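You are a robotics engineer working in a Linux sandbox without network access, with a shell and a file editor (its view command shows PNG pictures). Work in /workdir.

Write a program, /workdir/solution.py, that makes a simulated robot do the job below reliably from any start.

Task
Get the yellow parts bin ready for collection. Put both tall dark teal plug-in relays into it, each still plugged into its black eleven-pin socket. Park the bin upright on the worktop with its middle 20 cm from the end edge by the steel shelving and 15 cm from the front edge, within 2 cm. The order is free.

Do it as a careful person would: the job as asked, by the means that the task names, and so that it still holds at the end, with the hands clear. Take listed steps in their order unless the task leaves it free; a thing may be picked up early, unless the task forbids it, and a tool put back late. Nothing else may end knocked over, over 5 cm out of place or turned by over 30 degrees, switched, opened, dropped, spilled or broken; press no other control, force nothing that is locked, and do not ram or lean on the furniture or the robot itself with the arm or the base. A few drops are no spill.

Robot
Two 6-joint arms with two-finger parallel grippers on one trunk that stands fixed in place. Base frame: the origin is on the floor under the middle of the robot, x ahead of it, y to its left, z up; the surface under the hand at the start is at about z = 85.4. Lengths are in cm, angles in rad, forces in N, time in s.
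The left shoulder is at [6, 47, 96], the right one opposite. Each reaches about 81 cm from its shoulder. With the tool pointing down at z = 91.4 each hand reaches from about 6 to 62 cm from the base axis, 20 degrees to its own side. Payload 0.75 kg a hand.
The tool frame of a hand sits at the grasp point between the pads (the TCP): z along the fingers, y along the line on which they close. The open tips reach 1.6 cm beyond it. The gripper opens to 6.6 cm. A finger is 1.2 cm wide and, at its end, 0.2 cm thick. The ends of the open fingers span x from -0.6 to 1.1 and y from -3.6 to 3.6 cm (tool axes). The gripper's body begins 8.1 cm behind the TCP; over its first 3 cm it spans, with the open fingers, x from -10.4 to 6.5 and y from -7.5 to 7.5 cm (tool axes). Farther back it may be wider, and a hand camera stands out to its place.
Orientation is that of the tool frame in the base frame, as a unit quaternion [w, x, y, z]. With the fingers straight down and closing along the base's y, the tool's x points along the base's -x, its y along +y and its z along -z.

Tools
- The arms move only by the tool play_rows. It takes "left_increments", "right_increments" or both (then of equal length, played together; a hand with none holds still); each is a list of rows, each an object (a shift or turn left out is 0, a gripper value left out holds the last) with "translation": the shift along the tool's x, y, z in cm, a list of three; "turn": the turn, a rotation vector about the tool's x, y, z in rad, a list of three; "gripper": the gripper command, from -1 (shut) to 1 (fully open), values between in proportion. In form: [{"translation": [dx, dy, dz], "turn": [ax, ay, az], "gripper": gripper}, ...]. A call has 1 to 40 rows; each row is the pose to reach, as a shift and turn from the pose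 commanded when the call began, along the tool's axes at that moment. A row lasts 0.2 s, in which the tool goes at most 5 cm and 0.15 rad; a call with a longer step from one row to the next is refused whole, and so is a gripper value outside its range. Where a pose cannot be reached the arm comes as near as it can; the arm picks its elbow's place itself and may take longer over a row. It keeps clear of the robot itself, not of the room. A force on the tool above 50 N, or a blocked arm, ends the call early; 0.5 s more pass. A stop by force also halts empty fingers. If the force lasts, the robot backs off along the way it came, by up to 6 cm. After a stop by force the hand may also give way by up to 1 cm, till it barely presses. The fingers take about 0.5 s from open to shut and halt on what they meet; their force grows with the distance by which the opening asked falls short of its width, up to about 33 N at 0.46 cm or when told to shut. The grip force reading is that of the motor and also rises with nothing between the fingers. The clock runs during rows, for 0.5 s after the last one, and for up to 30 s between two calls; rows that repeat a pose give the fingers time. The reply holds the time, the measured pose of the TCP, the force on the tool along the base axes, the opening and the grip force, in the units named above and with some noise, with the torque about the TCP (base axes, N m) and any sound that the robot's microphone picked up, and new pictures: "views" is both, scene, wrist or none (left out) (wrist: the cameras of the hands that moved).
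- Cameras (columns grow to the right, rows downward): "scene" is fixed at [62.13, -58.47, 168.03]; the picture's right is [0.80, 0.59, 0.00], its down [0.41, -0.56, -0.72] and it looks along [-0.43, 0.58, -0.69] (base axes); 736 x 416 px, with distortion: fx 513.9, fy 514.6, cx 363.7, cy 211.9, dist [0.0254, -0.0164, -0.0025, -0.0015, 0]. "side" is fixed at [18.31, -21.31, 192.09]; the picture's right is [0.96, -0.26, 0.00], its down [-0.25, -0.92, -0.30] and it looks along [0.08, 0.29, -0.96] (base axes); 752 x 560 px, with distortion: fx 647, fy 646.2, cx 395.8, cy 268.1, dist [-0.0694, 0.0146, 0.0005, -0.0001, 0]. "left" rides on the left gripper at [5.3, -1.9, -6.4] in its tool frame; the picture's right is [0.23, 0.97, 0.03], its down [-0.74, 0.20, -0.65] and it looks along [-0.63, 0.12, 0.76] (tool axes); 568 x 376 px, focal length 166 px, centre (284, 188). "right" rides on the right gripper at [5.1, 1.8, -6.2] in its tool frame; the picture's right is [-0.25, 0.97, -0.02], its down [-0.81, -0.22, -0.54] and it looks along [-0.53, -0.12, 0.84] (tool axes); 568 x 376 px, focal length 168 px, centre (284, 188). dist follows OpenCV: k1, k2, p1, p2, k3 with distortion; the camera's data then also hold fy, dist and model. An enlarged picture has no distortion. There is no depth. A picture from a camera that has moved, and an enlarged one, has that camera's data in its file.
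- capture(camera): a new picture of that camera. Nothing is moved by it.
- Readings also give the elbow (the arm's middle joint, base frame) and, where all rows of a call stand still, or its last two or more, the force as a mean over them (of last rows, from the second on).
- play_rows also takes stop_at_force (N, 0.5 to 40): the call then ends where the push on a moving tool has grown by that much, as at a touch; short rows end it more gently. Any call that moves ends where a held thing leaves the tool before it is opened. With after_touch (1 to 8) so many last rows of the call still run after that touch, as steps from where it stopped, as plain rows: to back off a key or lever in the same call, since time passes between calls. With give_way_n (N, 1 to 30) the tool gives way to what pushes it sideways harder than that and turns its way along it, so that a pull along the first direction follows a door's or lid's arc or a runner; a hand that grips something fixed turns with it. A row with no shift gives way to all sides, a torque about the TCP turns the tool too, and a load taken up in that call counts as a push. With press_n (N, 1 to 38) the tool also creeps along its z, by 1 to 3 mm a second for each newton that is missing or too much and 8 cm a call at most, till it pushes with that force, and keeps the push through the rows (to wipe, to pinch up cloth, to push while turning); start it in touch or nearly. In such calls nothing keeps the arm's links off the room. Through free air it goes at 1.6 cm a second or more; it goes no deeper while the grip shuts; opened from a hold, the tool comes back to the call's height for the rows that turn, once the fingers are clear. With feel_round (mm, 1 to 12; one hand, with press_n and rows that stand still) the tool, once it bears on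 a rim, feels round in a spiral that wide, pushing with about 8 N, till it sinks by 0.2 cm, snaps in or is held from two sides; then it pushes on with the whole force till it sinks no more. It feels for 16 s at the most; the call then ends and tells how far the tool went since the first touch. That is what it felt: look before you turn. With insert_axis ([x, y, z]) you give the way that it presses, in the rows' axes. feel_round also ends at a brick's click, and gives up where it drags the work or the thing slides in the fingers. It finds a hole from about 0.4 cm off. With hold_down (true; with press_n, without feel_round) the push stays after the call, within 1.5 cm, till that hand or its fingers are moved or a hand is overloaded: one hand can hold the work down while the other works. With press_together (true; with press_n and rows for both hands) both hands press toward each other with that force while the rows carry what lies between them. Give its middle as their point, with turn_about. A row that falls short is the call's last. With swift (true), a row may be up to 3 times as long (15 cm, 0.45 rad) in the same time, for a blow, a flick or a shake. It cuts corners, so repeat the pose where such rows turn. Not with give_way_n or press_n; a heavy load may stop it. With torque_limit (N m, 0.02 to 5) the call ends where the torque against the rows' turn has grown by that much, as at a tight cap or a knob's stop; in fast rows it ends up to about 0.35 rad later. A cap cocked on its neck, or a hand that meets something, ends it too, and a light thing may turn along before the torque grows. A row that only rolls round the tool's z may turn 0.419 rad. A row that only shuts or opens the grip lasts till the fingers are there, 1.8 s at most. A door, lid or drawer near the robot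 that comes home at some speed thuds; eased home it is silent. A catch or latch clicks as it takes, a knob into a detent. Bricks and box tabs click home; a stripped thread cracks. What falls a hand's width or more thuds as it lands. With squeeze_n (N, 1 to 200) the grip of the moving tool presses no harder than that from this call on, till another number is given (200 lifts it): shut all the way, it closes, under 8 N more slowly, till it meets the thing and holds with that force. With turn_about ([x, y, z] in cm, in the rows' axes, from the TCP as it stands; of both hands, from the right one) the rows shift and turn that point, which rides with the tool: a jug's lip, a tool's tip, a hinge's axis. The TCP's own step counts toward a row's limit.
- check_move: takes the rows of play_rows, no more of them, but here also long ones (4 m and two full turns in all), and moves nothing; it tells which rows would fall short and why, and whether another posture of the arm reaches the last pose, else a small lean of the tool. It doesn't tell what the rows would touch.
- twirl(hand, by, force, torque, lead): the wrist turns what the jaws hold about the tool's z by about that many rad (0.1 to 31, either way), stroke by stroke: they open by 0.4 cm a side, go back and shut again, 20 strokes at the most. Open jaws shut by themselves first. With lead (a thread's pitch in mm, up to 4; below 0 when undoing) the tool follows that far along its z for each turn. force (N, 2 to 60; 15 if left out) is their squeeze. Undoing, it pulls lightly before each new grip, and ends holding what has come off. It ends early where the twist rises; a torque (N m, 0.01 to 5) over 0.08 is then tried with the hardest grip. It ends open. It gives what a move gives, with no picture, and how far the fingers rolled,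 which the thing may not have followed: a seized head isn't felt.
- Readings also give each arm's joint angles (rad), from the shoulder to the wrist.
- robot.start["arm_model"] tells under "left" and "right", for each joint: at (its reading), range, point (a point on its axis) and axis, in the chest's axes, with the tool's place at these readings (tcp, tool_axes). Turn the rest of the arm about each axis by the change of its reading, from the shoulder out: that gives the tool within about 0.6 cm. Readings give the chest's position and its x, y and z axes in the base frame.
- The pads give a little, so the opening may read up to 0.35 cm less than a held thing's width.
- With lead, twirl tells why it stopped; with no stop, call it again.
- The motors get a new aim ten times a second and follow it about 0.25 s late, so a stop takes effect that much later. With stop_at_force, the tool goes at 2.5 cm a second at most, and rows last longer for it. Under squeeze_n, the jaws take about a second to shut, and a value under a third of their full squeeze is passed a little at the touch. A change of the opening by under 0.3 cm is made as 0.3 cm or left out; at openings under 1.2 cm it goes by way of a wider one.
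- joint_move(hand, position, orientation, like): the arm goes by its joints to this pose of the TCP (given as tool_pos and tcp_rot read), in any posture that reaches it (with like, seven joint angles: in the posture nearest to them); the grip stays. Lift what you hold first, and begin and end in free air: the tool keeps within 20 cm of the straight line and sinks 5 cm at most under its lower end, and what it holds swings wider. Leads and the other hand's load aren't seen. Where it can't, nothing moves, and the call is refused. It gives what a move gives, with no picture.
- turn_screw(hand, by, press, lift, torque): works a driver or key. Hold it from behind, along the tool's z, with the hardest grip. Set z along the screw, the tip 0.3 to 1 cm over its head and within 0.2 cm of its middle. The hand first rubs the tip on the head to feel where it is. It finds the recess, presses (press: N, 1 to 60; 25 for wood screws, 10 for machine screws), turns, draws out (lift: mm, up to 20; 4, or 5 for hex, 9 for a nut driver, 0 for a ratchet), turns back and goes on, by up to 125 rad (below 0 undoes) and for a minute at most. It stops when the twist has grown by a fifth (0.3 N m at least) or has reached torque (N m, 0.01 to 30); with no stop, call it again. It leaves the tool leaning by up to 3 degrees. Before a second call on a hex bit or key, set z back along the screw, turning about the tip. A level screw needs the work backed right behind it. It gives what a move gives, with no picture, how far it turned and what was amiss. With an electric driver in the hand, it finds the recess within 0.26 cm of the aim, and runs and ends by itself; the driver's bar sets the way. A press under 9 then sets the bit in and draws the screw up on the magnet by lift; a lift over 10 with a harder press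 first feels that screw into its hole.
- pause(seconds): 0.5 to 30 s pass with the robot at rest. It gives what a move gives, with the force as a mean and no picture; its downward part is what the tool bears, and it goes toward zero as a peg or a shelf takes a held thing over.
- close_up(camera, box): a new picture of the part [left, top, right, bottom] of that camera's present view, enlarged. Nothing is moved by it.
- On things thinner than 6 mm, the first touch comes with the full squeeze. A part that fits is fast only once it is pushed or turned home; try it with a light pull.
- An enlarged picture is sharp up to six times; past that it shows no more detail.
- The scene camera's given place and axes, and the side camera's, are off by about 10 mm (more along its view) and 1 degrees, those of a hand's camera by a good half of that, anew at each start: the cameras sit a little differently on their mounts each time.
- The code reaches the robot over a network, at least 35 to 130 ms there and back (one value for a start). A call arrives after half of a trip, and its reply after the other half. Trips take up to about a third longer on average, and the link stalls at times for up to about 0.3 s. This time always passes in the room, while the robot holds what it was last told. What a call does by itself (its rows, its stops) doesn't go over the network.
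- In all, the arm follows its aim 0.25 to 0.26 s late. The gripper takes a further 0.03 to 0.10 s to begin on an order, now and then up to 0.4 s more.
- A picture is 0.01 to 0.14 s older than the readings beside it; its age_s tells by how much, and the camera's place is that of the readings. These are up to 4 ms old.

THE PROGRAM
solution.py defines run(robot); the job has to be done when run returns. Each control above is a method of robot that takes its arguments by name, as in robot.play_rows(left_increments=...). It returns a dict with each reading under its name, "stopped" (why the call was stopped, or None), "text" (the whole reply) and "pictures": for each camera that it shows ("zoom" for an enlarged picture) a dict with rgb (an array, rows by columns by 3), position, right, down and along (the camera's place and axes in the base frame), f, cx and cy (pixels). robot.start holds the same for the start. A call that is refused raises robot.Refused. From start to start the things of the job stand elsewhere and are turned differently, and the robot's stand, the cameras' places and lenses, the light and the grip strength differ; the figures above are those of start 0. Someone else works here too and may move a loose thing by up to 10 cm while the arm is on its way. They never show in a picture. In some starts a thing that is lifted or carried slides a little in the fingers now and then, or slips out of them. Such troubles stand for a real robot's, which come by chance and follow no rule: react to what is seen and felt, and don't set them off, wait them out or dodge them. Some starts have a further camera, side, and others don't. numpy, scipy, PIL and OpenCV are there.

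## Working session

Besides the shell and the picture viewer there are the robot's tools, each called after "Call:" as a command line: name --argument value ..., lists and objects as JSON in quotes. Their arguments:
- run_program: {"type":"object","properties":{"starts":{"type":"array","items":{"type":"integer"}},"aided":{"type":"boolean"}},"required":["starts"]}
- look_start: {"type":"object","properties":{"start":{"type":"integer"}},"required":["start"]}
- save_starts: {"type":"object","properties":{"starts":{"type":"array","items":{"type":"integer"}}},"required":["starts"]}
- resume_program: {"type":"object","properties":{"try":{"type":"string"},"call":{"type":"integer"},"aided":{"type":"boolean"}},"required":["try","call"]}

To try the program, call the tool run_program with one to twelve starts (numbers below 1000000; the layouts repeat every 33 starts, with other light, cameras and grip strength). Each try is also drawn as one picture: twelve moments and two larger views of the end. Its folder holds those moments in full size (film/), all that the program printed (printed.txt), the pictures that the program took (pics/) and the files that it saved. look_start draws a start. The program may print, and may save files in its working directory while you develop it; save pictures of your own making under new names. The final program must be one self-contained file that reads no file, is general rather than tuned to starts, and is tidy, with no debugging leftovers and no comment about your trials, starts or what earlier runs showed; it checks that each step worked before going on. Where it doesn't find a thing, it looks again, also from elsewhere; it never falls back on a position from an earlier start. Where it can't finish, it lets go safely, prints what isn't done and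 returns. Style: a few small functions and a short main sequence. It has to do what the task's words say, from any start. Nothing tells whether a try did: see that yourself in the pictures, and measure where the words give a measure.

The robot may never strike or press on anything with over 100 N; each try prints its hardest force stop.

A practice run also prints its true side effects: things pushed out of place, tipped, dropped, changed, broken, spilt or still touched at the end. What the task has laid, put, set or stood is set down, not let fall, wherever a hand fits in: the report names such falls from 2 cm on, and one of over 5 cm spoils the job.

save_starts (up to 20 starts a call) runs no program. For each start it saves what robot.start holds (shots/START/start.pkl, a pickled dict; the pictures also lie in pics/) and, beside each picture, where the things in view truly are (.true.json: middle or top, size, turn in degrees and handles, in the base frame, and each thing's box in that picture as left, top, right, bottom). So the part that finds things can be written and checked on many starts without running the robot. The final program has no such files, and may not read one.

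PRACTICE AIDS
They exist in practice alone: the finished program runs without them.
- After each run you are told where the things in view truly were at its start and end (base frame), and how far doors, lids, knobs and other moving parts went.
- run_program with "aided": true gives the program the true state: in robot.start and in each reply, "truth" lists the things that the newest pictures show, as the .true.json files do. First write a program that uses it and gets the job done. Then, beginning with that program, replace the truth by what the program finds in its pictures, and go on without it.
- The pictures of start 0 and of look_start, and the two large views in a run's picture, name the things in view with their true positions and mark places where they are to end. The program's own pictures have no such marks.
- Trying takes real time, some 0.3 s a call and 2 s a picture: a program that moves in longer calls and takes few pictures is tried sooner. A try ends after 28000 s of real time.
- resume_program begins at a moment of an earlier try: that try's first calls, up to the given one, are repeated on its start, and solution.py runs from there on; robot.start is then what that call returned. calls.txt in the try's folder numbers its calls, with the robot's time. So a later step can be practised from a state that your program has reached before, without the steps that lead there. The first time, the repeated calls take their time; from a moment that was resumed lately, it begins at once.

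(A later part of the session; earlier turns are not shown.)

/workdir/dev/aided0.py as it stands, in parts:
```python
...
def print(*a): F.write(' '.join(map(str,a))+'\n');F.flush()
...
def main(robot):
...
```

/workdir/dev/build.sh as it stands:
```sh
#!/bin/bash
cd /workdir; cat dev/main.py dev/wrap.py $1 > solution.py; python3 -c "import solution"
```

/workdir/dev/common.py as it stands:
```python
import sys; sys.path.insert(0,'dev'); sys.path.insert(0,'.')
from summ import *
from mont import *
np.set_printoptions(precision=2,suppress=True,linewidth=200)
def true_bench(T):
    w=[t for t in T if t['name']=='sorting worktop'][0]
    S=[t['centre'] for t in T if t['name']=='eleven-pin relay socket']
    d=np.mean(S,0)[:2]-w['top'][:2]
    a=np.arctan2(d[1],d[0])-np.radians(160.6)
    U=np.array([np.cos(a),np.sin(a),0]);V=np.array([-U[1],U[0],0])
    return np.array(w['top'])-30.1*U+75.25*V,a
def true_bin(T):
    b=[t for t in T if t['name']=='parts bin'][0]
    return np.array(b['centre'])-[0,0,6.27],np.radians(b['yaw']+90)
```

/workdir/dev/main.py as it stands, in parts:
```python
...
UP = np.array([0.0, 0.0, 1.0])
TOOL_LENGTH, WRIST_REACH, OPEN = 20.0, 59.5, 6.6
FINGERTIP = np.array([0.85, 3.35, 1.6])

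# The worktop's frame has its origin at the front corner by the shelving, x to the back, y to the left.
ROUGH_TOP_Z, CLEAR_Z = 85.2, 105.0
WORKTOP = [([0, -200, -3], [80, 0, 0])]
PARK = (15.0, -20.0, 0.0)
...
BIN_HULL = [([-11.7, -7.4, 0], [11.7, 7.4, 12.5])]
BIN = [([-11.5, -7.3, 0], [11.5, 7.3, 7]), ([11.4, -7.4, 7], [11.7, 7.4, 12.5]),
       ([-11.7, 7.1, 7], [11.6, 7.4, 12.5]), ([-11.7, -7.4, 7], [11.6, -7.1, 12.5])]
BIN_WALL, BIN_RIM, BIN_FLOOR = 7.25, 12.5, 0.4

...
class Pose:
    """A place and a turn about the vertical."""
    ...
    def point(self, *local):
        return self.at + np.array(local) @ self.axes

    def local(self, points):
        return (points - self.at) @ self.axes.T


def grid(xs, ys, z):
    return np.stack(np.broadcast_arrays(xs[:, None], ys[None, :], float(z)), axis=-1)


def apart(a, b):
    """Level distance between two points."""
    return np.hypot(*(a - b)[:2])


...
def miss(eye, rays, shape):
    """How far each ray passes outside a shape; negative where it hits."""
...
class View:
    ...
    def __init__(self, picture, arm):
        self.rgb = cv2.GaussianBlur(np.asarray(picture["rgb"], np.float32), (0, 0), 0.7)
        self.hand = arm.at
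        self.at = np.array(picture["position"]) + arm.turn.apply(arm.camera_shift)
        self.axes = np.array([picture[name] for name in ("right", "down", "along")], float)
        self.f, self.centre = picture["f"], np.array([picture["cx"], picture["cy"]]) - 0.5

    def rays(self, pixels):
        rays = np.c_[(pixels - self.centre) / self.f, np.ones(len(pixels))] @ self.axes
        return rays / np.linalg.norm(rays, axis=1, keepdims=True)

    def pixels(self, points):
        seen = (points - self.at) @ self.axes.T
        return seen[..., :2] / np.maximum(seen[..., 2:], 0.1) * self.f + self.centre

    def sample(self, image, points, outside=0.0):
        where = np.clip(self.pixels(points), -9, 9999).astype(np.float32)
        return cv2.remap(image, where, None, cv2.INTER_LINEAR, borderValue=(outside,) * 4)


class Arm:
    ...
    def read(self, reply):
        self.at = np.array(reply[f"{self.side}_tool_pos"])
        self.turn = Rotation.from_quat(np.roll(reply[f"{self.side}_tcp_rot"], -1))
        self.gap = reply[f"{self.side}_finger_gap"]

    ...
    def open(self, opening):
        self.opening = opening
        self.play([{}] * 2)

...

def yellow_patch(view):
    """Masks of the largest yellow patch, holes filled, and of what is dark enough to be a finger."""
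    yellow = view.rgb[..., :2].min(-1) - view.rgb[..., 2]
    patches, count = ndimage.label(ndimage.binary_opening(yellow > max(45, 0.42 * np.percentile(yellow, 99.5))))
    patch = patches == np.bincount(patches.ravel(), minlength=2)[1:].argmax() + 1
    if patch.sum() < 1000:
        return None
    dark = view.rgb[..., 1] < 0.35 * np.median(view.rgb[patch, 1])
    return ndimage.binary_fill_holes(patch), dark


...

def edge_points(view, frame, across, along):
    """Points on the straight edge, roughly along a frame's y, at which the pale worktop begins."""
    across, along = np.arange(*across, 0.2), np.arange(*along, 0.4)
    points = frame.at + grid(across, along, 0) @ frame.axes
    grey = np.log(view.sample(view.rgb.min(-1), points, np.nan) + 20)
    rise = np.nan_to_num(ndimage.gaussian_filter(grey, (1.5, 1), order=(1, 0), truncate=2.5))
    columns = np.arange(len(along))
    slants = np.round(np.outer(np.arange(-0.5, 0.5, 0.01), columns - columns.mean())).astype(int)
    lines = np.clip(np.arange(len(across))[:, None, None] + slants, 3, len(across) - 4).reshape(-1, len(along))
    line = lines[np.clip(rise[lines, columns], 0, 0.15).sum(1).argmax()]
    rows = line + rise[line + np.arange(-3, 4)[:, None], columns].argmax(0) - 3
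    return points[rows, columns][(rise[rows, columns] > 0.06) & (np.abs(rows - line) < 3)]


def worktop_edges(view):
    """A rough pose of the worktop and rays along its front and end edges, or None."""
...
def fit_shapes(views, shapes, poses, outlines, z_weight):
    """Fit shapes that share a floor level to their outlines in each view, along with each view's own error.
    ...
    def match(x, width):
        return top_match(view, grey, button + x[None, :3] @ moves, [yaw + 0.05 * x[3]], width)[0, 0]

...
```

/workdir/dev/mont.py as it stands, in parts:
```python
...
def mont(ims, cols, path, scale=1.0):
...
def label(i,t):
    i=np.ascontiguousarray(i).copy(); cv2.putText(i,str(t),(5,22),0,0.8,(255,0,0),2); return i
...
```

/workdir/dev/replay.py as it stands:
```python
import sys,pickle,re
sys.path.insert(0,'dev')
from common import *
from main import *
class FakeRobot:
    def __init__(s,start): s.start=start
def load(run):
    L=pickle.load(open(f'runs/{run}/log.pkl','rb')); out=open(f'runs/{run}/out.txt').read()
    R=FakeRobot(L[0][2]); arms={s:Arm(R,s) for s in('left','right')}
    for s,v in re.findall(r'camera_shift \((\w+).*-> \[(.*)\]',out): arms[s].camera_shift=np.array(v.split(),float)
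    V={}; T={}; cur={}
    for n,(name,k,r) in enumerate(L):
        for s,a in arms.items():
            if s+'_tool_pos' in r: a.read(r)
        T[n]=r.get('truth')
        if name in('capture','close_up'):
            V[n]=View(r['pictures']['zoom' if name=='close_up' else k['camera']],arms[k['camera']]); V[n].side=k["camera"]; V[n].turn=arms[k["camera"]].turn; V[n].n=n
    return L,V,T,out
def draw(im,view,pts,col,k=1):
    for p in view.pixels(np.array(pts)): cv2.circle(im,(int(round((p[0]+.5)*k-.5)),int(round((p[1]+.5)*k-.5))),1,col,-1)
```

View /workdir/m.png

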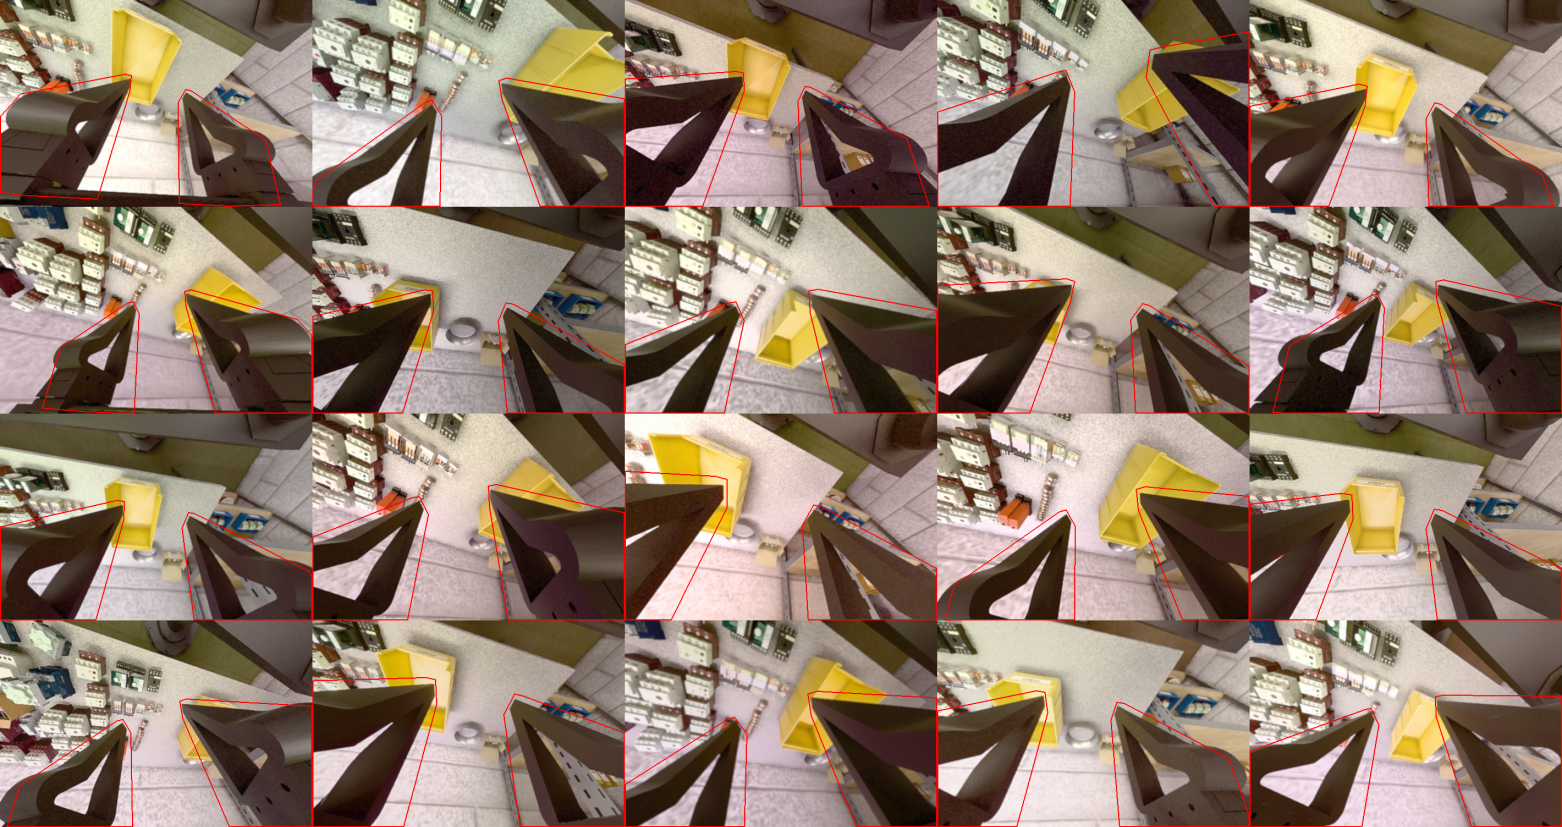

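```bash
cd /workdir && python3 - <<'EOF'
s=open('dev/main.py').read()
s=s.replace('''FINGERTIP = np.array([0.85, 3.35, 1.6])
''','''FINGERTIP = np.array([0.85, 3.35, 1.6])
FINGER_HULL = np.array([[x, y, z] for xs, ys, z in (((-0.9, 1.4), (3.1, 3.8), 1.8), ((-2.6, 2.4), (3.1, 6.2), -4.5),
                                                    ((-4, 0), (3.1, 7.5), -7)) for x in xs for y in ys])
''')
s=s.replace('''BIN_WALL, BIN_RIM''','''BIN_FOOT = [([-11.7, -7.4, 0], [11.7, 7.4, 0])]
BIN_WALL, BIN_RIM''',1)
s=s.replace('''picture["cy"]]) - 0.5
''','''picture["cy"]]) - 0.5
        self.clear = np.ones(self.rgb.shape[:2], np.uint8)
        for side in (-1, 1):
            finger = self.pixels(arm.at + arm.turn.apply(FINGER_HULL * [1, side, 1]))
            cv2.fillConvexPoly(self.clear, cv2.convexHull(finger.astype(np.int32)), 0)
''')
a=s.index('def yellow_patch'); b=s.index('def edge_points')
s=s[:a]+'''def bin_mask(view):
    """The large, strongly yellow patches of a picture, with their holes filled."""
    yellow = view.rgb[..., :2].min(-1) - view.rgb[..., 2]
    strong = max(90, np.percentile(yellow, 99.5))
    patches, _ = ndimage.label(ndimage.binary_opening(yellow > 0.42 * strong))
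    large = np.bincount(patches[(yellow > 0.7 * strong) & (patches > 0)], minlength=patches.max() + 1) > 100
    return ndimage.binary_fill_holes(large[patches])


def bin_outline(view, box):
    """Rays along the bin's upper outline. Its outer walls mirror the worktop, so its foot is left out."""
    mask = bin_mask(view)
    edge = mask & ~ndimage.binary_erosion(mask) & ndimage.binary_erosion(view.clear, iterations=3)
    rays = view.rays(np.argwhere(edge)[:, ::-1])
    return rays[miss(box.local(view.at), rays @ box.axes.T, BIN_FOOT) > 0.5]


def rough_bin(views, near, spread):
    """The pose within spread of a guess at which the bin covers the yellow of the views best, or None."""
    samples = [(view.at, view.rays(14 * np.argwhere(view.clear[::14, ::14])[:, ::-1]),
                bin_mask(view)[::14, ::14][view.clear[::14, ::14] > 0]) for view in views]
    steps, best = np.arange(-4, 5), near
    for stride, twist in ((spread / 4, 0.2), (1.5, 0.1), (0.5, 0.03)):
        places, tried = best.at + grid(steps * stride, steps * stride, 0).reshape(-1, 3), []
        for yaw in best.yaw + twist * steps:
            axes = Pose(UP, yaw).axes
            wrong = 0.1 * np.linalg.norm(places - near.at, axis=1) + 3 * abs(yaw - near.yaw)
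            for eye, rays, yellow in samples:
                gap = miss(((eye - places) @ axes.T)[:, None], rays @ axes.T, BIN_HULL)
                wrong += np.clip(np.where(yellow, gap, -0.5 * gap), 0, 2).sum(1)
            tried.append((wrong.min(), Pose(places[wrong.argmin()], yaw)))
        wrong, best = min(tried, key=lambda t: t[0])
    return best if wrong < 0.5 * (sum(yellow.sum() for *_, yellow in samples) - 15) else None


'''+s[b:]
open('dev/main.py','w').write(s)
EOF
cat > dev/t10.py <<'EOF'
from replay import *
import glob,time
def dataset(runs):
    D=[]
    for run in runs:
        L,V,T,out=load(run); s=int(run.split('start')[1])
        w0=Pose(*true_bench(T[0])); tb={}; last=None
        for n in sorted(T):
            try: last=Pose(*true_bin(T[n]))
            except Exception: pass
            tb[n]=last
        lines=out.split('\n'); sv=[]; cl=[]; ex=[]
        for i,l in enumerate(lines):
            prev=[int(x.split()[0]) for x in lines[:i] if re.match(r'   \d',x)]
            if l.startswith('* survey'):
                ns=[m for m in V if m<=prev[-1]+1][-3:]
                if V[ns[0]].hand[2]<119 and len(sv)<3: sv.append(([V[m] for m in ns],tb[ns[-1]]))
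            elif re.match(r'\* fit_shapes .*-> \(\(<[^<]*>\),',l) or l.startswith('* see_bin'):
                n=prev[-1]+1
                if n in V and V[n].hand[2]<115 and len(cl)<6: cl.append((V[n],tb[n]))
            elif l.startswith('extra'): n=int(l.split()[1]); ex.append(V[n])
        D.append((run,w0,sv,cl,(ex,tb[ex[-1].n]) if ex else None))
    return D
if __name__=='__main__':
    D=dataset(sorted(r[5:] for r in glob.glob('runs/00[78]_*')))
    pickle.dump(D,open('dev/D.pkl','wb'))
    rng=np.random.default_rng(0)
    for run,w0,sv,cl,ex in D:
        o=[]
        for v,b0 in cl:
            r=rough_bin([v],Pose(b0.at+[*rng.uniform(-7,7,2),0],b0.yaw),12)
            if not r: o.append('None'); continue
            (b,),ag=fit_shapes([v],[BIN],[r],[[bin_outline(v,r)]],4)
            o.append('[%d h%.0f r %.1f %.1f f %.1f %.1f %.0fd %.2f]'%(v.n,v.hand[2]-b0.at[2]-11.2,*(r.at-b0.at)[:2],*(b.at-b0.at)[:2],np.degrees(b.yaw-b0.yaw),ag))
        print(run[9:],*o)
EOF
time python3 dev/t10.py
```

```text
1 [20 h13 r 0.4 -1.2 f -0.9 -0.4 -4d 1.00] [22 h5 r -0.4 -0.8 f -1.1 -0.2 -3d 1.00] [40 h16 r 0.9 -0.7 f -0.1 -0.1 -4d 0.98] [85 h17 r 0.5 -1.3 f -0.1 -0.1 -4d 1.00] [130 h16 r 0.6 -0.9 f -0.2 -0.1 -4d 0.99]
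2 [20 h14 r -0.1 0.0 f -0.1 -0.2 -1d 1.00] [23 h5 r 0.5 -0.5 f 0.1 -0.3 -2d 1.00] [28 h14 r 0.2 -0.0 f 0.2 0.0 -2d 1.00] [30 h5 r 0.6 0.1 f 0.0 -0.1 -2d 1.00] [49 h13 r 0.2 -0.1 f -0.0 -0.0 -1d 1.00] [52 h5 r -0.6 0.2 f -0.3 -0.0 -2d 1.00]
11 [22 h13 r 15.4 -2.9 f 14.3 -0.6 -2d 0.79] [24 h17 r 0.6 0.4 f 0.7 0.7 -1d 1.00] None [43 h12 r -0.9 0.6 f 0.7 1.5 -4d 1.00] [45 h13 r -0.4 0.9 f 0.6 0.3 -1d 0.93] [47 h12 r -2.6 1.1 f 1.4 2.9 -9d 0.96]
12 [22 h13 r 0.9 0.8 f 0.3 0.4 -4d 1.00] [24 h5 r 0.8 0.5 f 0.1 -0.0 -3d 1.00]
3 [20 h14 r 0.6 0.0 f 0.3 -0.0 2d 1.00] [22 h4 r 1.0 0.0 f -0.2 0.0 2d 1.00]
4 [22 h12 r 0.8 -0.8 f 0.0 -0.6 -3d 1.00]
5 [20 h14 r 1.5 -0.0 f 0.6 -0.3 -1d 1.00] [22 h4 r 0.7 -0.3 f 0.2 -0.4 -2d 1.00] [25 h14 r 0.7 0.2 f 0.2 -0.4 -1d 1.00] [27 h15 r 2.5 -0.1 f 0.8 -0.3 -1d 1.00] [29 h5 r 0.3 -0.2 f 0.2 -0.4 -2d 1.00]
6 [20 h14 r 2.7 0.6 f 1.6 -0.1 6d 0.99] [22 h4 r 1.8 0.1 f 1.3 -0.4 6d 1.00]
8 [22 h13 r -0.3 0.2 f -0.4 -0.2 -4d 1.00] [24 h4 r -0.3 0.3 f -0.6 0.0 -4d 1.00] [26 h5 r -0.2 0.1 f -0.5 0.1 -4d 1.00]
9 [20 h14 r 0.7 -1.6 f -0.1 -1.1 -1d 1.00] [22 h4 r 0.8 -1.3 f -0.2 -0.3 0d 1.00] [25 h13 r -0.4 -2.0 f -0.0 -0.6 -3d 1.00] [27 h5 r 0.3 -1.0 f -0.2 -1.0 -1d 1.00] [30 h16 r 0.2 -2.6 f -0.2 -2.1 -1d 1.00] [32 h16 r -0.5 -2.0 f -0.1 -1.3 -2d 1.00]
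real	0m8.378s
user	0m7.654s
sys	0m0.782s
```

```bash
cd /workdir && cat > dev/t11.py <<'EOF'
from replay import *
L,V,T,out=load('008_start11'); ims=[]
for n in (22,43,47):
    v=V[n]; im=v.rgb.astype(np.uint8).copy(); m=bin_mask(v); im[m&~ndimage.binary_erosion(m)]=(255,0,0); c=v.clear>0; im[c&~ndimage.binary_erosion(c)]=(0,255,0); ims.append(label(im,str(v.hand)))
mont(ims,3,'m.png',0.8)
EOF
python3 dev/t11.py
```

```text
(no output)
```

View /workdir/m.png

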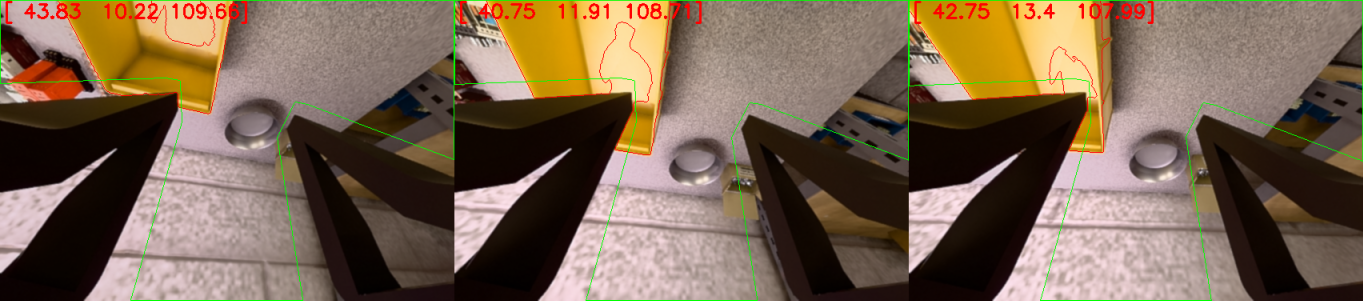

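```bash
cd /workdir && python3 - <<'EOF'
s=open('dev/main.py').read()
a=s.index('def bin_mask'); b=s.index('def rough_bin')
s=s[:a]+'''def bin_masks(view):
    """The large, strongly yellow patches of a picture, and their convex hulls."""
    yellow = view.rgb[..., :2].min(-1) - view.rgb[..., 2]
    strong = max(90, np.percentile(yellow, 99.5))
    patches, _ = ndimage.label(ndimage.binary_opening(yellow > 0.42 * strong))
    large = np.flatnonzero(np.bincount(patches[(yellow > 0.7 * strong) & (patches > 0)]) > 100)
    hulls = np.zeros(patches.shape, np.uint8)
    for patch in large:
        cv2.fillConvexPoly(hulls, cv2.convexHull(np.argwhere(patches == patch)[:, ::-1].astype(np.int32)), 1)
    return np.isin(patches, large), hulls > 0


def bin_outline(view, box):
    """Rays along the bin's upper outline. Its outer walls mirror the worktop, so its foot is left out."""
    patches, hulls = bin_masks(view)
    edge = patches & ~ndimage.binary_erosion(patches) & ~ndimage.binary_erosion(hulls, iterations=3)
    rays = view.rays(np.argwhere(edge & ndimage.binary_erosion(view.clear, iterations=3))[:, ::-1])
    return rays[miss(box.local(view.at), rays @ box.axes.T, BIN_FOOT) > 0.5]


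'''+s[b:]
s=s.replace("bin_mask(view)[::14","bin_masks(view)[1][::14")
open('dev/main.py','w').write(s)
EOF
cat > dev/t12.py <<'EOF'
from replay import *
D=pickle.load(open('dev/D.pkl','rb'))
def fit(views, shapes, poses, outlines, zw, wc=(20,20,12), wi=(50,50,50,3,3,3)):
    def unpack(x):
        places = x[1:1 + 3 * len(poses)].reshape(-1, 3)
        return [Pose([*p[:2], x[0]], p[2]) for p in places], x[1 + places.size:].reshape(-1, 6)
    def misses(x):
        fitted, errors = unpack(x)
        for view, error, rays_seen in zip(views, errors, outlines):
            turn = Rotation.from_rotvec(error[:3]).as_matrix().T
            eye = view.hand + error[3:] + (view.at - view.hand) @ turn
            for shape, pose, rays in zip(shapes, fitted, rays_seen):
                yield miss(pose.local(eye), rays @ turn @ pose.axes.T, shape)
    def cost(x, scale):
        e = unpack(x)[1]
        fits = scale * np.arctan(np.concatenate(list(misses(x))) / scale)
        return np.r_[fits, ((e-np.r_[e[:,:3].mean(0),0,0,0])*wi).ravel(), e[:,:3].mean(0)*wc, zw * (x[0] - poses[0].at[2])]
    x = np.r_[poses[0].at[2], np.ravel([[*p.at[:2], p.yaw] for p in poses]), np.zeros(6 * len(views))]
    for scale in (2, 0.7, 0.3):
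        x = least_squares(cost, x, args=(scale,), x_scale="jac", ftol=1e-4, max_nfev=40).x
    return unpack(x)[0], [np.mean(np.abs(m) < 0.4) for m in misses(x) if len(m)], unpack(x)[1]
def prep():
    C=[]
    for run,w0,sv,cl,ex in D:
        for k,(views,b0) in enumerate(sv+([ex] if ex else [])):
            g=Pose([*w0.point(18,-33,0)[:2],85.2],w0.yaw)
            r=rough_bin(views,g,20)
            E=[worktop_edges(v) for v in views]
            if not r: print(run,k,'none'); continue
            C.append((run[9:]+('x' if k==len(sv) else ''),views,w0,b0,r,[(e[1] if e else np.empty((0,3)),bin_outline(v,r)) for v,e in zip(views,E)]))
    pickle.dump(C,open('dev/C.pkl','wb'))
def ev(C,BINS=BIN_HULL,W=WORKTOP,show=False,zw=1.2,**k):
    R=[]
    for name,views,w0,b0,r,o in C:
        (w,b),ag,e=fit(views,(W,BINS),(Pose([*w0.at[:2],85.2],w0.yaw),r),o,zw,**k)
        err=np.r_[(w.local(b.at)-w0.local(b0.at))[:2],w.at[2]-w0.at[2]]; near=apart(w0.local(b0.at),np.array(PARK))<4
        if near: R.append(err)
        if show: print(name,w0.local(b0.at)[:2].round(1),'rough',(r.at-b0.at)[:2].round(1),'err',err,'ag %.2f'%min(ag),[(len(a),len(c)) for a,c in o])
    R=np.array(R); print('mean',R.mean(0),'std',R.std(0),'max',np.hypot(*R[:,:2].T).max().round(2))
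if __name__=='__main__':
    prep(); C=pickle.load(open('dev/C.pkl','rb')); ev(C,show=True)
EOF
time python3 dev/t12.py
```

```text
1 [ 13.4 -37. ] rough [-1.2 -2.6] err [ 0.12 -0.19 -0.  ] ag 0.92 [(164, 147), (166, 162), (164, 235)]
1 [ 14.8 -19.5] rough [-0.3 -2.6] err [ 0.27 -0.42 -0.23] ag 0.83 [(164, 146), (161, 241), (130, 125)]
1 [ 14.8 -19.5] rough [-0.3 -2.1] err [ 0.23 -0.36 -0.13] ag 0.82 [(164, 157), (161, 250), (131, 124)]
2 [  8.7 -31.3] rough [ 0.  -0.6] err [ 0.12 -0.73 -0.48] ag 0.93 [(116, 163), (111, 216), (114, 270)]
2 [ 15.  -19.3] rough [ 1.  -0.4] err [ 0.25 -0.58 -0.45] ag 0.87 [(164, 153), (162, 231), (150, 106)]
2 [ 15.  -19.3] rough [ 1.  -0.4] err [ 0.26 -0.55 -0.41] ag 0.88 [(164, 155), (162, 236), (156, 111)]
11 [ 17.6 -45.3] rough [-0.4  1.3] err [-0.04  0.38 -0.09] ag 0.00 [(149, 23), (119, 100), (126, 249)]
11 [ 17.6 -45.3] rough [-0.4  1.3] err [-0.28  0.46 -0.15] ag 0.00 [(90, 1), (0, 118), (101, 312)]
11 [ 17.6 -45.3] rough [-0.4  1.3] err [ 0.15  0.54 -0.17] ag 0.00 [(126, 9), (0, 97), (108, 218)]
12 [ 25.1 -43. ] rough [-0.1 -0.4] err [ 0.56 -1.05 -0.92] ag 0.90 [(146, 107), (144, 119), (156, 164)]
12 [ 15.2 -18.3] rough [ 0.7 -0. ] err [ 0.17 -0.61 -0.58] ag 0.77 [(146, 238), (146, 321), (124, 172)]
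12x [ 15.2 -18.3] rough [ 0.2 -0. ] err [ 0.16 -0.41 -0.45] ag 0.60 [(94, 254), (166, 334), (151, 151)]
3 [ 17.5 -34.8] rough [1.2 0.2] err [ 0.16 -0.29 -0.23] ag 0.94 [(157, 140), (167, 192), (167, 335)]
3 [ 14.5 -19. ] rough [0.8 0.2] err [ 0.24 -0.56 -0.4 ] ag 0.76 [(150, 222), (167, 322), (143, 191)]
3x [ 14.5 -19. ] rough [0.3 0.7] err [ 0.12 -0.21 -0.19] ag 0.96 [(135, 273), (167, 331), (167, 144)]
4 [ 30.6 -45.4] rough [ 0.6 -2.5] err [ 0.94 -1.31 -0.68] ag 0.58 [(167, 17), (167, 72), (167, 142)]
4 [ 30.6 -45.4] rough [-0.4 -2.5] err [ 0.98 -1.48 -0.78] ag 0.70 [(160, 48), (167, 74), (167, 119)]
5 [ 28.5 -44.4] rough [-0.2  0.1] err [ 0.64 -1.15 -0.34] ag 0.91 [(166, 11), (167, 12), (167, 103)]
5 [ 14.1 -18.7] rough [ 0.9 -0. ] err [ 0.2  -0.47 -0.22] ag 0.99 [(166, 238), (166, 333), (0, 191)]
5x [ 14.1 -18.7] rough [-0.1  1. ] err [ 0.07 -0.09 -0.04] ag 0.94 [(122, 190), (158, 377), (164, 116)]
6 [ 13.8 -32.7] rough [2.6 1.8] err [ 0.3  -0.98 -0.71] ag 0.92 [(165, 180), (167, 199), (167, 364)]
6 [ 13.8 -18.5] rough [0.9 1.2] err [ 0.29 -0.8  -0.47] ag 0.73 [(165, 234), (167, 313), (147, 247)]
6x [ 13.8 -18.5] rough [1.4 1.7] err [ 0.03 -0.25 -0.15] ag 0.94 [(166, 198), (167, 341), (147, 239)]
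8 [ 19.3 -35.7] rough [-0.2 -1.7] err [ 0.61 -1.44 -0.81] ag 0.84 [(165, 111), (166, 189), (150, 237)]
8 [ 14.6 -19.4] rough [ 0.4 -1.2] err [ 0.4  -0.42 -0.38] ag 0.93 [(133, 304), (154, 356), (129, 167)]
8x [ 14.6 -19.4] rough [-0.1 -0.7] err [ 0.31 -0.44 -0.32] ag 0.87 [(99, 182), (150, 441), (161, 163)]
9 [ 19.2 -35.1] rough [ 1.1 -2.5] err [ 0.36 -0.93 -0.31] ag 0.83 [(153, 127), (166, 201), (167, 344)]
9 [ 11.6 -38.7] rough [ 0.2 -2.6] err [ 0.06 -0.36 -0.14] ag 0.97 [(131, 0), (167, 188), (167, 423)]
9 [ 11.6 -38.7] rough [ 0.2 -2.6] err [ 0.11 -0.43 -0.17] ag 0.96 [(128, 0), (167, 178), (167, 431)]
mean [ 0.21 -0.44 -0.32] std [0.09 0.17 0.15] max 0.85
real	0m20.379s
user	0m25.708s
sys	0m0.778s
```

```bash
cd /workdir && cat > dev/t13.py <<'EOF'
from t12 import *
C=pickle.load(open('dev/C.pkl','rb'))
C=[c for c in C if apart(c[2].local(c[3].at),np.array(PARK))<4]
for hx,hy in((11.7,7.3),(11.6,7.3),(11.6,7.25)):
    print(hx,hy,end=' '); ev(C,BINS=[([-hx,-hy,0],[hx,hy,12.5])])
EOF
python3 dev/t13.py; grep -h "left the tool\|stopped" runs/008_start{3,5,6,8,12}/out.txt | cut -c1-150; for s in 5 12; do echo; grep -A28 "^\* take_relay" runs/008_start$s/out.txt | cut -c1-200| grep -v "gap 6\.[56][0-9]* 0\.[0-9] Fz [-0-9.]*$" | head -30; done; grep -h lying runs/008_start{3,6,8}/out.txt | tr '\n' ' '
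```

```text
11.7 7.3 mean [ 0.09 -0.35 -0.13] std [0.1  0.16 0.15] max 0.68
11.6 7.3 mean [ 0.06 -0.3  -0.1 ] std [0.09 0.17 0.15] max 0.64
11.6 7.25 mean [-0.   -0.25 -0.  ] std [0.1  0.16 0.15] max 0.56

* take_relay (right, <34.5 -20.8 92.9 -7d>, 0) -> <33.7 -20.0 92.6 -4d> cpu0.9
   60 85.4 r [33.4, -20.24, 94.62] gap 3.4 21.8 Fz -11.6
      T ('elev', [32.9, -20.4, 90.1], -94.0, 3) ('elev', [32.8, -24.2, 86.3], -94.0, 0)
   61 88.0 r [37.38, -1.6, 95.14] gap 3.4 21.7 Fz -9.5
      T ('elev', [37.1, -1.9, 90.7], -92.0, 2)
   62 90.5 r [33.8, -5.96, 91.98] gap 3.4 21.7 Fz 2.6
      T ('elev', [37.1, -7.3, 88.1], -97.0, 43)
      T ('elev', [36.3, -7.2, 88.4], -96.0, 58)
      T ('elev', [39.3, -7.3, 86.3], -94.0, 0)
lying 67
lying 70
lying 73
lying 75
* top_candidates (V78, [ 34.69 -22.58  92.72], 20) -> ((0.93, <33.9 -24.8 92.8 -6d>), (0.83, <40.8 -8.4 92.5 -3d>), (0.36, <46.0 -31.6 93.6 86d>), (0.58, <50.6 -33.2 86.9 92d>)) cpu0.5
* find_relay (left, right, <30.2 46.3 84.6 -5d>, <43.0 25.8 84.6 -3d>) -> <40.8 -8.4 92.5 -3d> cpu0.5
* hand_over_plan (left, right, <30.2 46.3 84.6 -5d>, <40.8 -8.4 92.5 -3d>) -> (<35.5 -0.3 92.7 -5d>, 0) cpu0.0
* top_candidates (V80, [40.83 -8.36 92.51], 12) -> ((0.80, <39.9 -7.3 92.5 -4d>), (0.33, <48.2 -16.7 90.4 163d>), (0.28, <49.4 -17.1 90.4 165d>), (0.27, <31.8 -1.4 90.0 -155d>)) cpu0.4
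--
* take_relay (right, <40.8 -8.4 92.5 -3d>, 0) -> None cpu1.4

* take_relay (right, <33.5 -24.9 93.3 3d>, 0) -> <33.0 -24.0 92.8 6d> cpu1.5
   58 91.3 r [32.62, -23.94, 95.08] gap 3.38 33.1 Fz -10.7
      T ('elev', [31.8, -23.4, 90.9], -87.0, 2)
   59 94.3 r [34.24, -4.01, 95.46] gap 3.38 32.6 Fz -7.5
      T ('elev', [33.4, -3.7, 91.4], -86.0, 2)
   60 97.0 r [32.88, -5.1, 92.51] gap 3.37 32.9 Fz 3.2
      T ('elev', [35.2, -5.8, 88.5], -89.0, 40)
      T ('elev', [35.9, -5.8, 88.0], -89.0, 26)
      T ('elev', [36.9, -5.8, 86.7], -86.0, 0)
lying 65
lying 68
lying 71
lying 74
* top_candidates (V77, [ 34.02 -21.5   92.71], 20) -> ((0.96, <33.6 -28.9 93.7 4d>), (0.88, <38.0 -7.7 92.0 5d>), (0.33, <35.5 -37.5 92.6 39d>), (0.32, <49.9 -20.4 92.9 171d>)) cpu0.5
* find_relay (left, right, <21.2 42.9 84.6 3d>, <37.6 24.3 84.6 6d>) -> <38.0 -7.7 92.0 5d> cpu0.6
* hand_over_plan (left, right, <21.2 42.9 84.6 3d>, <38.0 -7.7 92.0 5d>) -> (<33.1 -1.6 92.7 3d>, 0) cpu0.0
--
* take_relay (right, <38.0 -7.7 92.0 5d>, 0) -> <37.8 -6.4 92.7 6d> cpu1.1
   84 137.8 r [37.66, -6.47, 94.4] gap 3.38 33.0 Fz -9.2
      T ('elev', [36.8, -6.1, 90.3], -85.0, 3)
   85 139.2 r [38.06, -0.33, 95.61] gap 3.38 33.4 Fz -9.7
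      T ('elev', [37.2, 0.2, 91.9], -84.0, 1)
   86 140.5 r [37.98, -0.16, 95.66] gap 6.58 0.0 Fz 0.6 heard: click
      T ('elev', [35.0, 0.6, 87.6], -67.0, 18)
      T ('elev', [35.4, 0.8, 86.7], -67.0, 0)
lying 90
lying 93
lying 96
lying 98
lying 60 lying 63 lying 66 lying 68 lying 84 lying 87 lying 90 lying 93 lying 59 lying 62 lying 65 lying 67 lying 83 lying 86 lying 89 lying 92 lying 63 lying 66 lying 69 lying 72 lying 88 lying 91 lying 94 lying 97 
```

```bash
cd /workdir && tail -6 runs/008_start5/out.txt | cut -c1-200; python3 - <<'EOF'
import sys; sys.path.insert(0,'dev')
from replay import *
ims=[]
for run,ns in (('008_start5',(80,82)),('008_start3',(60,68,84,90,93)),('008_start6',(83,89,92)),('008_start8',(63,72,88,94,97))):
    L,V,T,out=load(run)
    ims+=[label(V[n].rgb.astype(np.uint8),run[9:]+' %d'%n) for n in ns if n in V]
mont(ims,5,'m.png',0.6)
EOF
```

```text
   79 118.5 r [40.93, -8.58, 103.69] gap 6.6 0.1 Fz -13.3
* top_candidates (V80, [40.83 -8.36 92.51], 12) -> ((0.80, <39.9 -7.3 92.5 -4d>), (0.33, <48.2 -16.7 90.4 163d>), (0.28, <49.4 -17.1 90.4 165d>), (0.27, <31.8 -1.4 90.0 -155d>)) cpu0.4
   81 120.5 r [39.94, -7.27, 95.66] gap 6.6 0.0 Fz 5.9
* top_candidates (V82, [39.92 -7.27 92.54], 12) -> ((0.60, <39.6 -7.2 92.5 -2d>), (0.27, <40.2 -6.0 92.4 43d>), (0.30, <54.3 -5.3 90.5 135d>), (0.28, <38.4 -6.1 92.8 35d>)) cpu0.5
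* top_candidates (V83, [39.92 -7.27 92.54], 14) -> ((0.60, <39.6 -7.1 92.5 -2d>), (0.29, <33.5 -6.5 92.6 -154d>), (0.28, <39.0 -7.9 90.6 -157d>), (0.24, <40.2 -6.1 92.6 44d>)) cpu0.4
* take_relay (right, <40.8 -8.4 92.5 -3d>, 0) -> None cpu1.4
```

View /workdir/m.png

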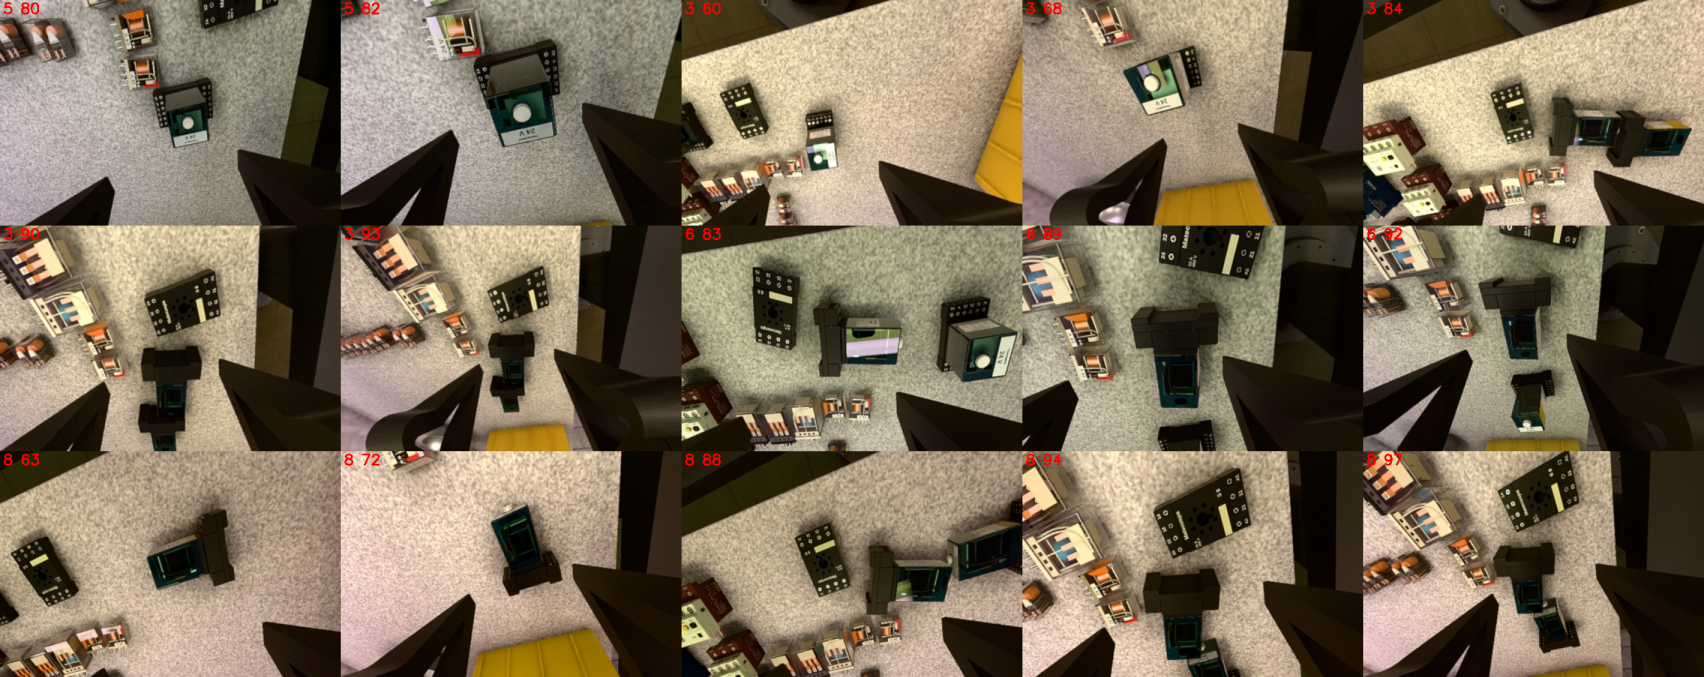

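```bash
cd /workdir && cat > dev/t14.py <<'EOF'
from replay import *
def lying_candidate(view, near, radius):
    span = np.arange(-radius - 6, radius + 6, 0.2)
    points = near + grid(span, span, 0)
    pale = np.percentile(view.rgb[view.clear > 0], 75, axis=0)
    rgb = view.sample(view.rgb, points) / pale
    seen = view.sample(view.clear, points)
    dark = np.clip(2 - 5 * rgb.max(-1), -1, 1) * seen
    teal = np.clip(3 * (rgb[..., 1:].min(-1) - rgb[..., 0]) / (rgb[..., 1] + 0.03), 0, 1) * seen
    offsets, tried = grid(*[np.arange(-30, 31) * 0.2] * 2, 0), []
    for yaw in np.arange(-np.pi, np.pi, np.pi / 36):
        local = Pose(0 * UP, yaw).local(offsets)

        def mean(image, start, end, inner, outer):
            part = (start < local[..., 0]) & (local[..., 0] < end) & (inner <= abs(local[..., 1])) & (abs(local[..., 1]) < outer)
            return cv2.filter2D(image, -1, part / part.sum())
        parts = np.array([mean(teal, -1.8, 3.8, 0, 1.75) - mean(teal, -4.2, -2, 0, 1.75), mean(dark, -4.2, -1.8, 0, 1.8), mean(dark, -1.8, 3.8, 1.1, 1.75), -mean(dark, -1.2, 3.8, 1.9, 2.8)])
        match = np.tensordot([0.4, 0.2, 0.2, 0.2], parts, 1)[30:-30, 30:-30]
        at = np.unravel_index(match.argmax(), match.shape)
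        tried.append((match[at], Pose(points[30:-30, 30:-30][at], yaw), parts[:, 30:-30, 30:-30][:, at[0], at[1]]))
    return max(tried, key=lambda t: t[0]), dark, teal
if __name__=='__main__':
  ims=[]
  for run,ns in (('007_start2',(113,115,134,144,141)),('008_start3',(60,84,87,90,93)),('008_start6',(59,83,86,89,92)),('008_start8',(63,66,69,72,88,91,94,97)),('008_start5',(67,73,78)),('008_start12',(90,96))):
    L,V,T,out=load(run); z=true_bench(T[0])[0][2]
    for n in ns:
        v=V[n]; r=v.rays(np.array([v.rgb.shape[1::-1]])/2)[0]; near=v.at+r*(z+3.4-v.at[2])/r[2]
        (m,p,parts),dark,teal=lying_candidate(v,near,10)
        tr=[(t['centre'],t.get('tilt')) for t in (T[n] or []) if t['name']=='teal plug-in relay']
        print(run[9:],n,'%.2f'%m,parts,p.at[:2],round(np.degrees(p.yaw)),tr)
        im=v.rgb.astype(np.uint8).copy()
        for poly in([[-1.8,-1.75],[3.9,-1.75],[3.9,1.75],[-1.8,1.75]],[[-4.2,-3],[-1.8,-3],[-1.8,3],[-4.2,3]]):
            cv2.polylines(im,[v.pixels(np.array([p.point(*q,0) for q in poly])).astype(np.int32)],True,(255,0,0),2)
        im[:160,-160:]=(teal[:160,:160,None]*255).astype(np.uint8)
        ims.append(label(im,'%s %d %.2f'%(run[9:],n,m)))
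  mont(ims,6,'m.png',0.5)
EOF
time python3 dev/t14.py
```

```text
2 113 0.58 [0.45 1.   0.91 0.12] [ 35.16 -16.97] 80 [([34.6, -28.4, 90.5], 0), ([35.2, -18.2, 89.3], 70)]
2 115 0.55 [0.4  0.92 0.9  0.14] [ 35.18 -17.89] 90 [([34.6, -28.4, 90.5], 0), ([35.2, -18.2, 89.3], 70)]
2 134 0.43 [0.2  0.94 0.31 0.48] [45.48  1.3 ] -10 [([38.1, 3.4, 87.7], 91), ([45.7, 1.7, 88.4], 103)]
2 144 0.46 [ 0.31  1.    0.72 -0.05] [37.65  4.2 ] 65 [([38.1, 3.4, 87.7], 91), ([45.7, 1.7, 88.4], 103)]
2 141 0.27 [ 0.    0.63 -0.26  0.98] [ 45.07 -28.91] 85 []
3 60 0.31 [ 0.3   0.37 -0.34  0.92] [37.78 -5.28] -10 [([37.5, -4.5, 89.1], 0), ([31.1, -23.0, 89.1], 0)]
3 84 0.55 [0.21 1.   0.49 0.83] [35.58 -4.42] -105 [([35.4, -5.2, 86.4], 91)]
3 87 0.53 [0.17 1.   0.74 0.56] [35.37 -4.38] -105 [([35.4, -5.2, 86.4], 91), ([39.0, 2.6, 86.4], 91)]
3 90 0.56 [0.22 1.   0.8  0.56] [35.59 -4.86] -110 [([35.4, -5.2, 86.4], 91)]
3 93 0.56 [0.2  1.   0.8  0.59] [34.91 -6.72] 70 [([35.4, -5.2, 86.4], 91), ([39.0, 2.6, 86.4], 91)]
6 59 0.32 [ 0.4   0.25 -0.32  0.86] [36.88 -4.59] -5 [([36.7, -3.9, 88.6], 1)]
6 83 0.41 [0.21 0.75 0.03 0.83] [ 34.41 -13.89] 80 [([35.2, -13.7, 85.9], 90), ([36.7, -3.9, 88.6], 1)]
6 86 0.43 [0.   0.99 0.71 0.46] [ 24.22 -11.49] -95 [([35.2, -13.7, 85.9], 90), ([36.7, -3.9, 88.6], 1)]
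6 89 0.69 [0.51 0.96 0.57 0.92] [ 34.8  -14.21] 80 [([35.2, -13.7, 85.9], 90), ([36.7, -3.9, 88.6], 1)]
6 92 0.60 [0.44 0.88 0.32 0.94] [ 34.99 -13.91] 80 [([35.2, -13.7, 85.9], 90), ([36.7, -3.9, 88.6], 1)]
8 63 0.64 [0.44 0.93 0.59 0.81] [32.75 -8.45] -90 [([32.7, -8.6, 87.5], 91)]
8 66 0.43 [0.16 0.95 0.1  0.76] [32.62 -8.68] -90 [([32.7, -8.6, 87.5], 91), ([29.1, -32.7, 90.3], 0)]
8 69 0.62 [0.3  1.   0.77 0.71] [32.68 -9.1 ] -90 [([32.7, -8.6, 87.5], 91)]
8 72 0.70 [0.46 1.   0.77 0.8 ] [32.72 -8.99] -90 [([32.7, -8.6, 87.5], 91)]
8 88 0.49 [0.33 0.69 0.44 0.68] [ 32.92 -16.63] 70 [([33.3, -16.3, 87.5], 91)]
8 91 0.59 [0.37 0.85 0.72 0.65] [ 32.8  -16.68] 70 [([33.3, -16.3, 87.5], 91), ([32.7, -8.5, 87.5], 91)]
8 94 0.65 [0.41 1.   0.79 0.66] [ 32.82 -17.12] 75 [([33.3, -16.3, 87.5], 91)]
8 97 0.63 [0.35 1.   0.81 0.65] [ 32.72 -17.12] 70 [([33.3, -16.3, 87.5], 91), ([32.7, -8.5, 87.5], 91)]
5 67 0.31 [0.   0.55 0.5  0.5 ] [26.5 -4.8] 85 [([39.3, -7.4, 89.7], 0), ([32.8, -24.2, 89.7], 0)]
5 73 0.40 [0.   0.81 0.89 0.27] [27.75 -2.67] -95 [([39.3, -7.4, 89.7], 0)]
5 78 0.34 [0.   0.74 0.47 0.49] [ 24.98 -28.04] 85 [([32.8, -24.2, 89.7], 0)]
12 90 0.20 [ 0.19 -0.02 -0.08  0.71] [37.02 -0.36] 30 [([35.4, 0.8, 90.1], 0), ([32.4, -27.3, 90.1], 0)]
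12 96 0.27 [ 0.27  0.15 -0.08  0.73] [36.38  0.41] 80 [([35.4, 0.8, 90.1], 0)]
real	0m16.677s
user	0m16.477s
sys	0m0.226s
```

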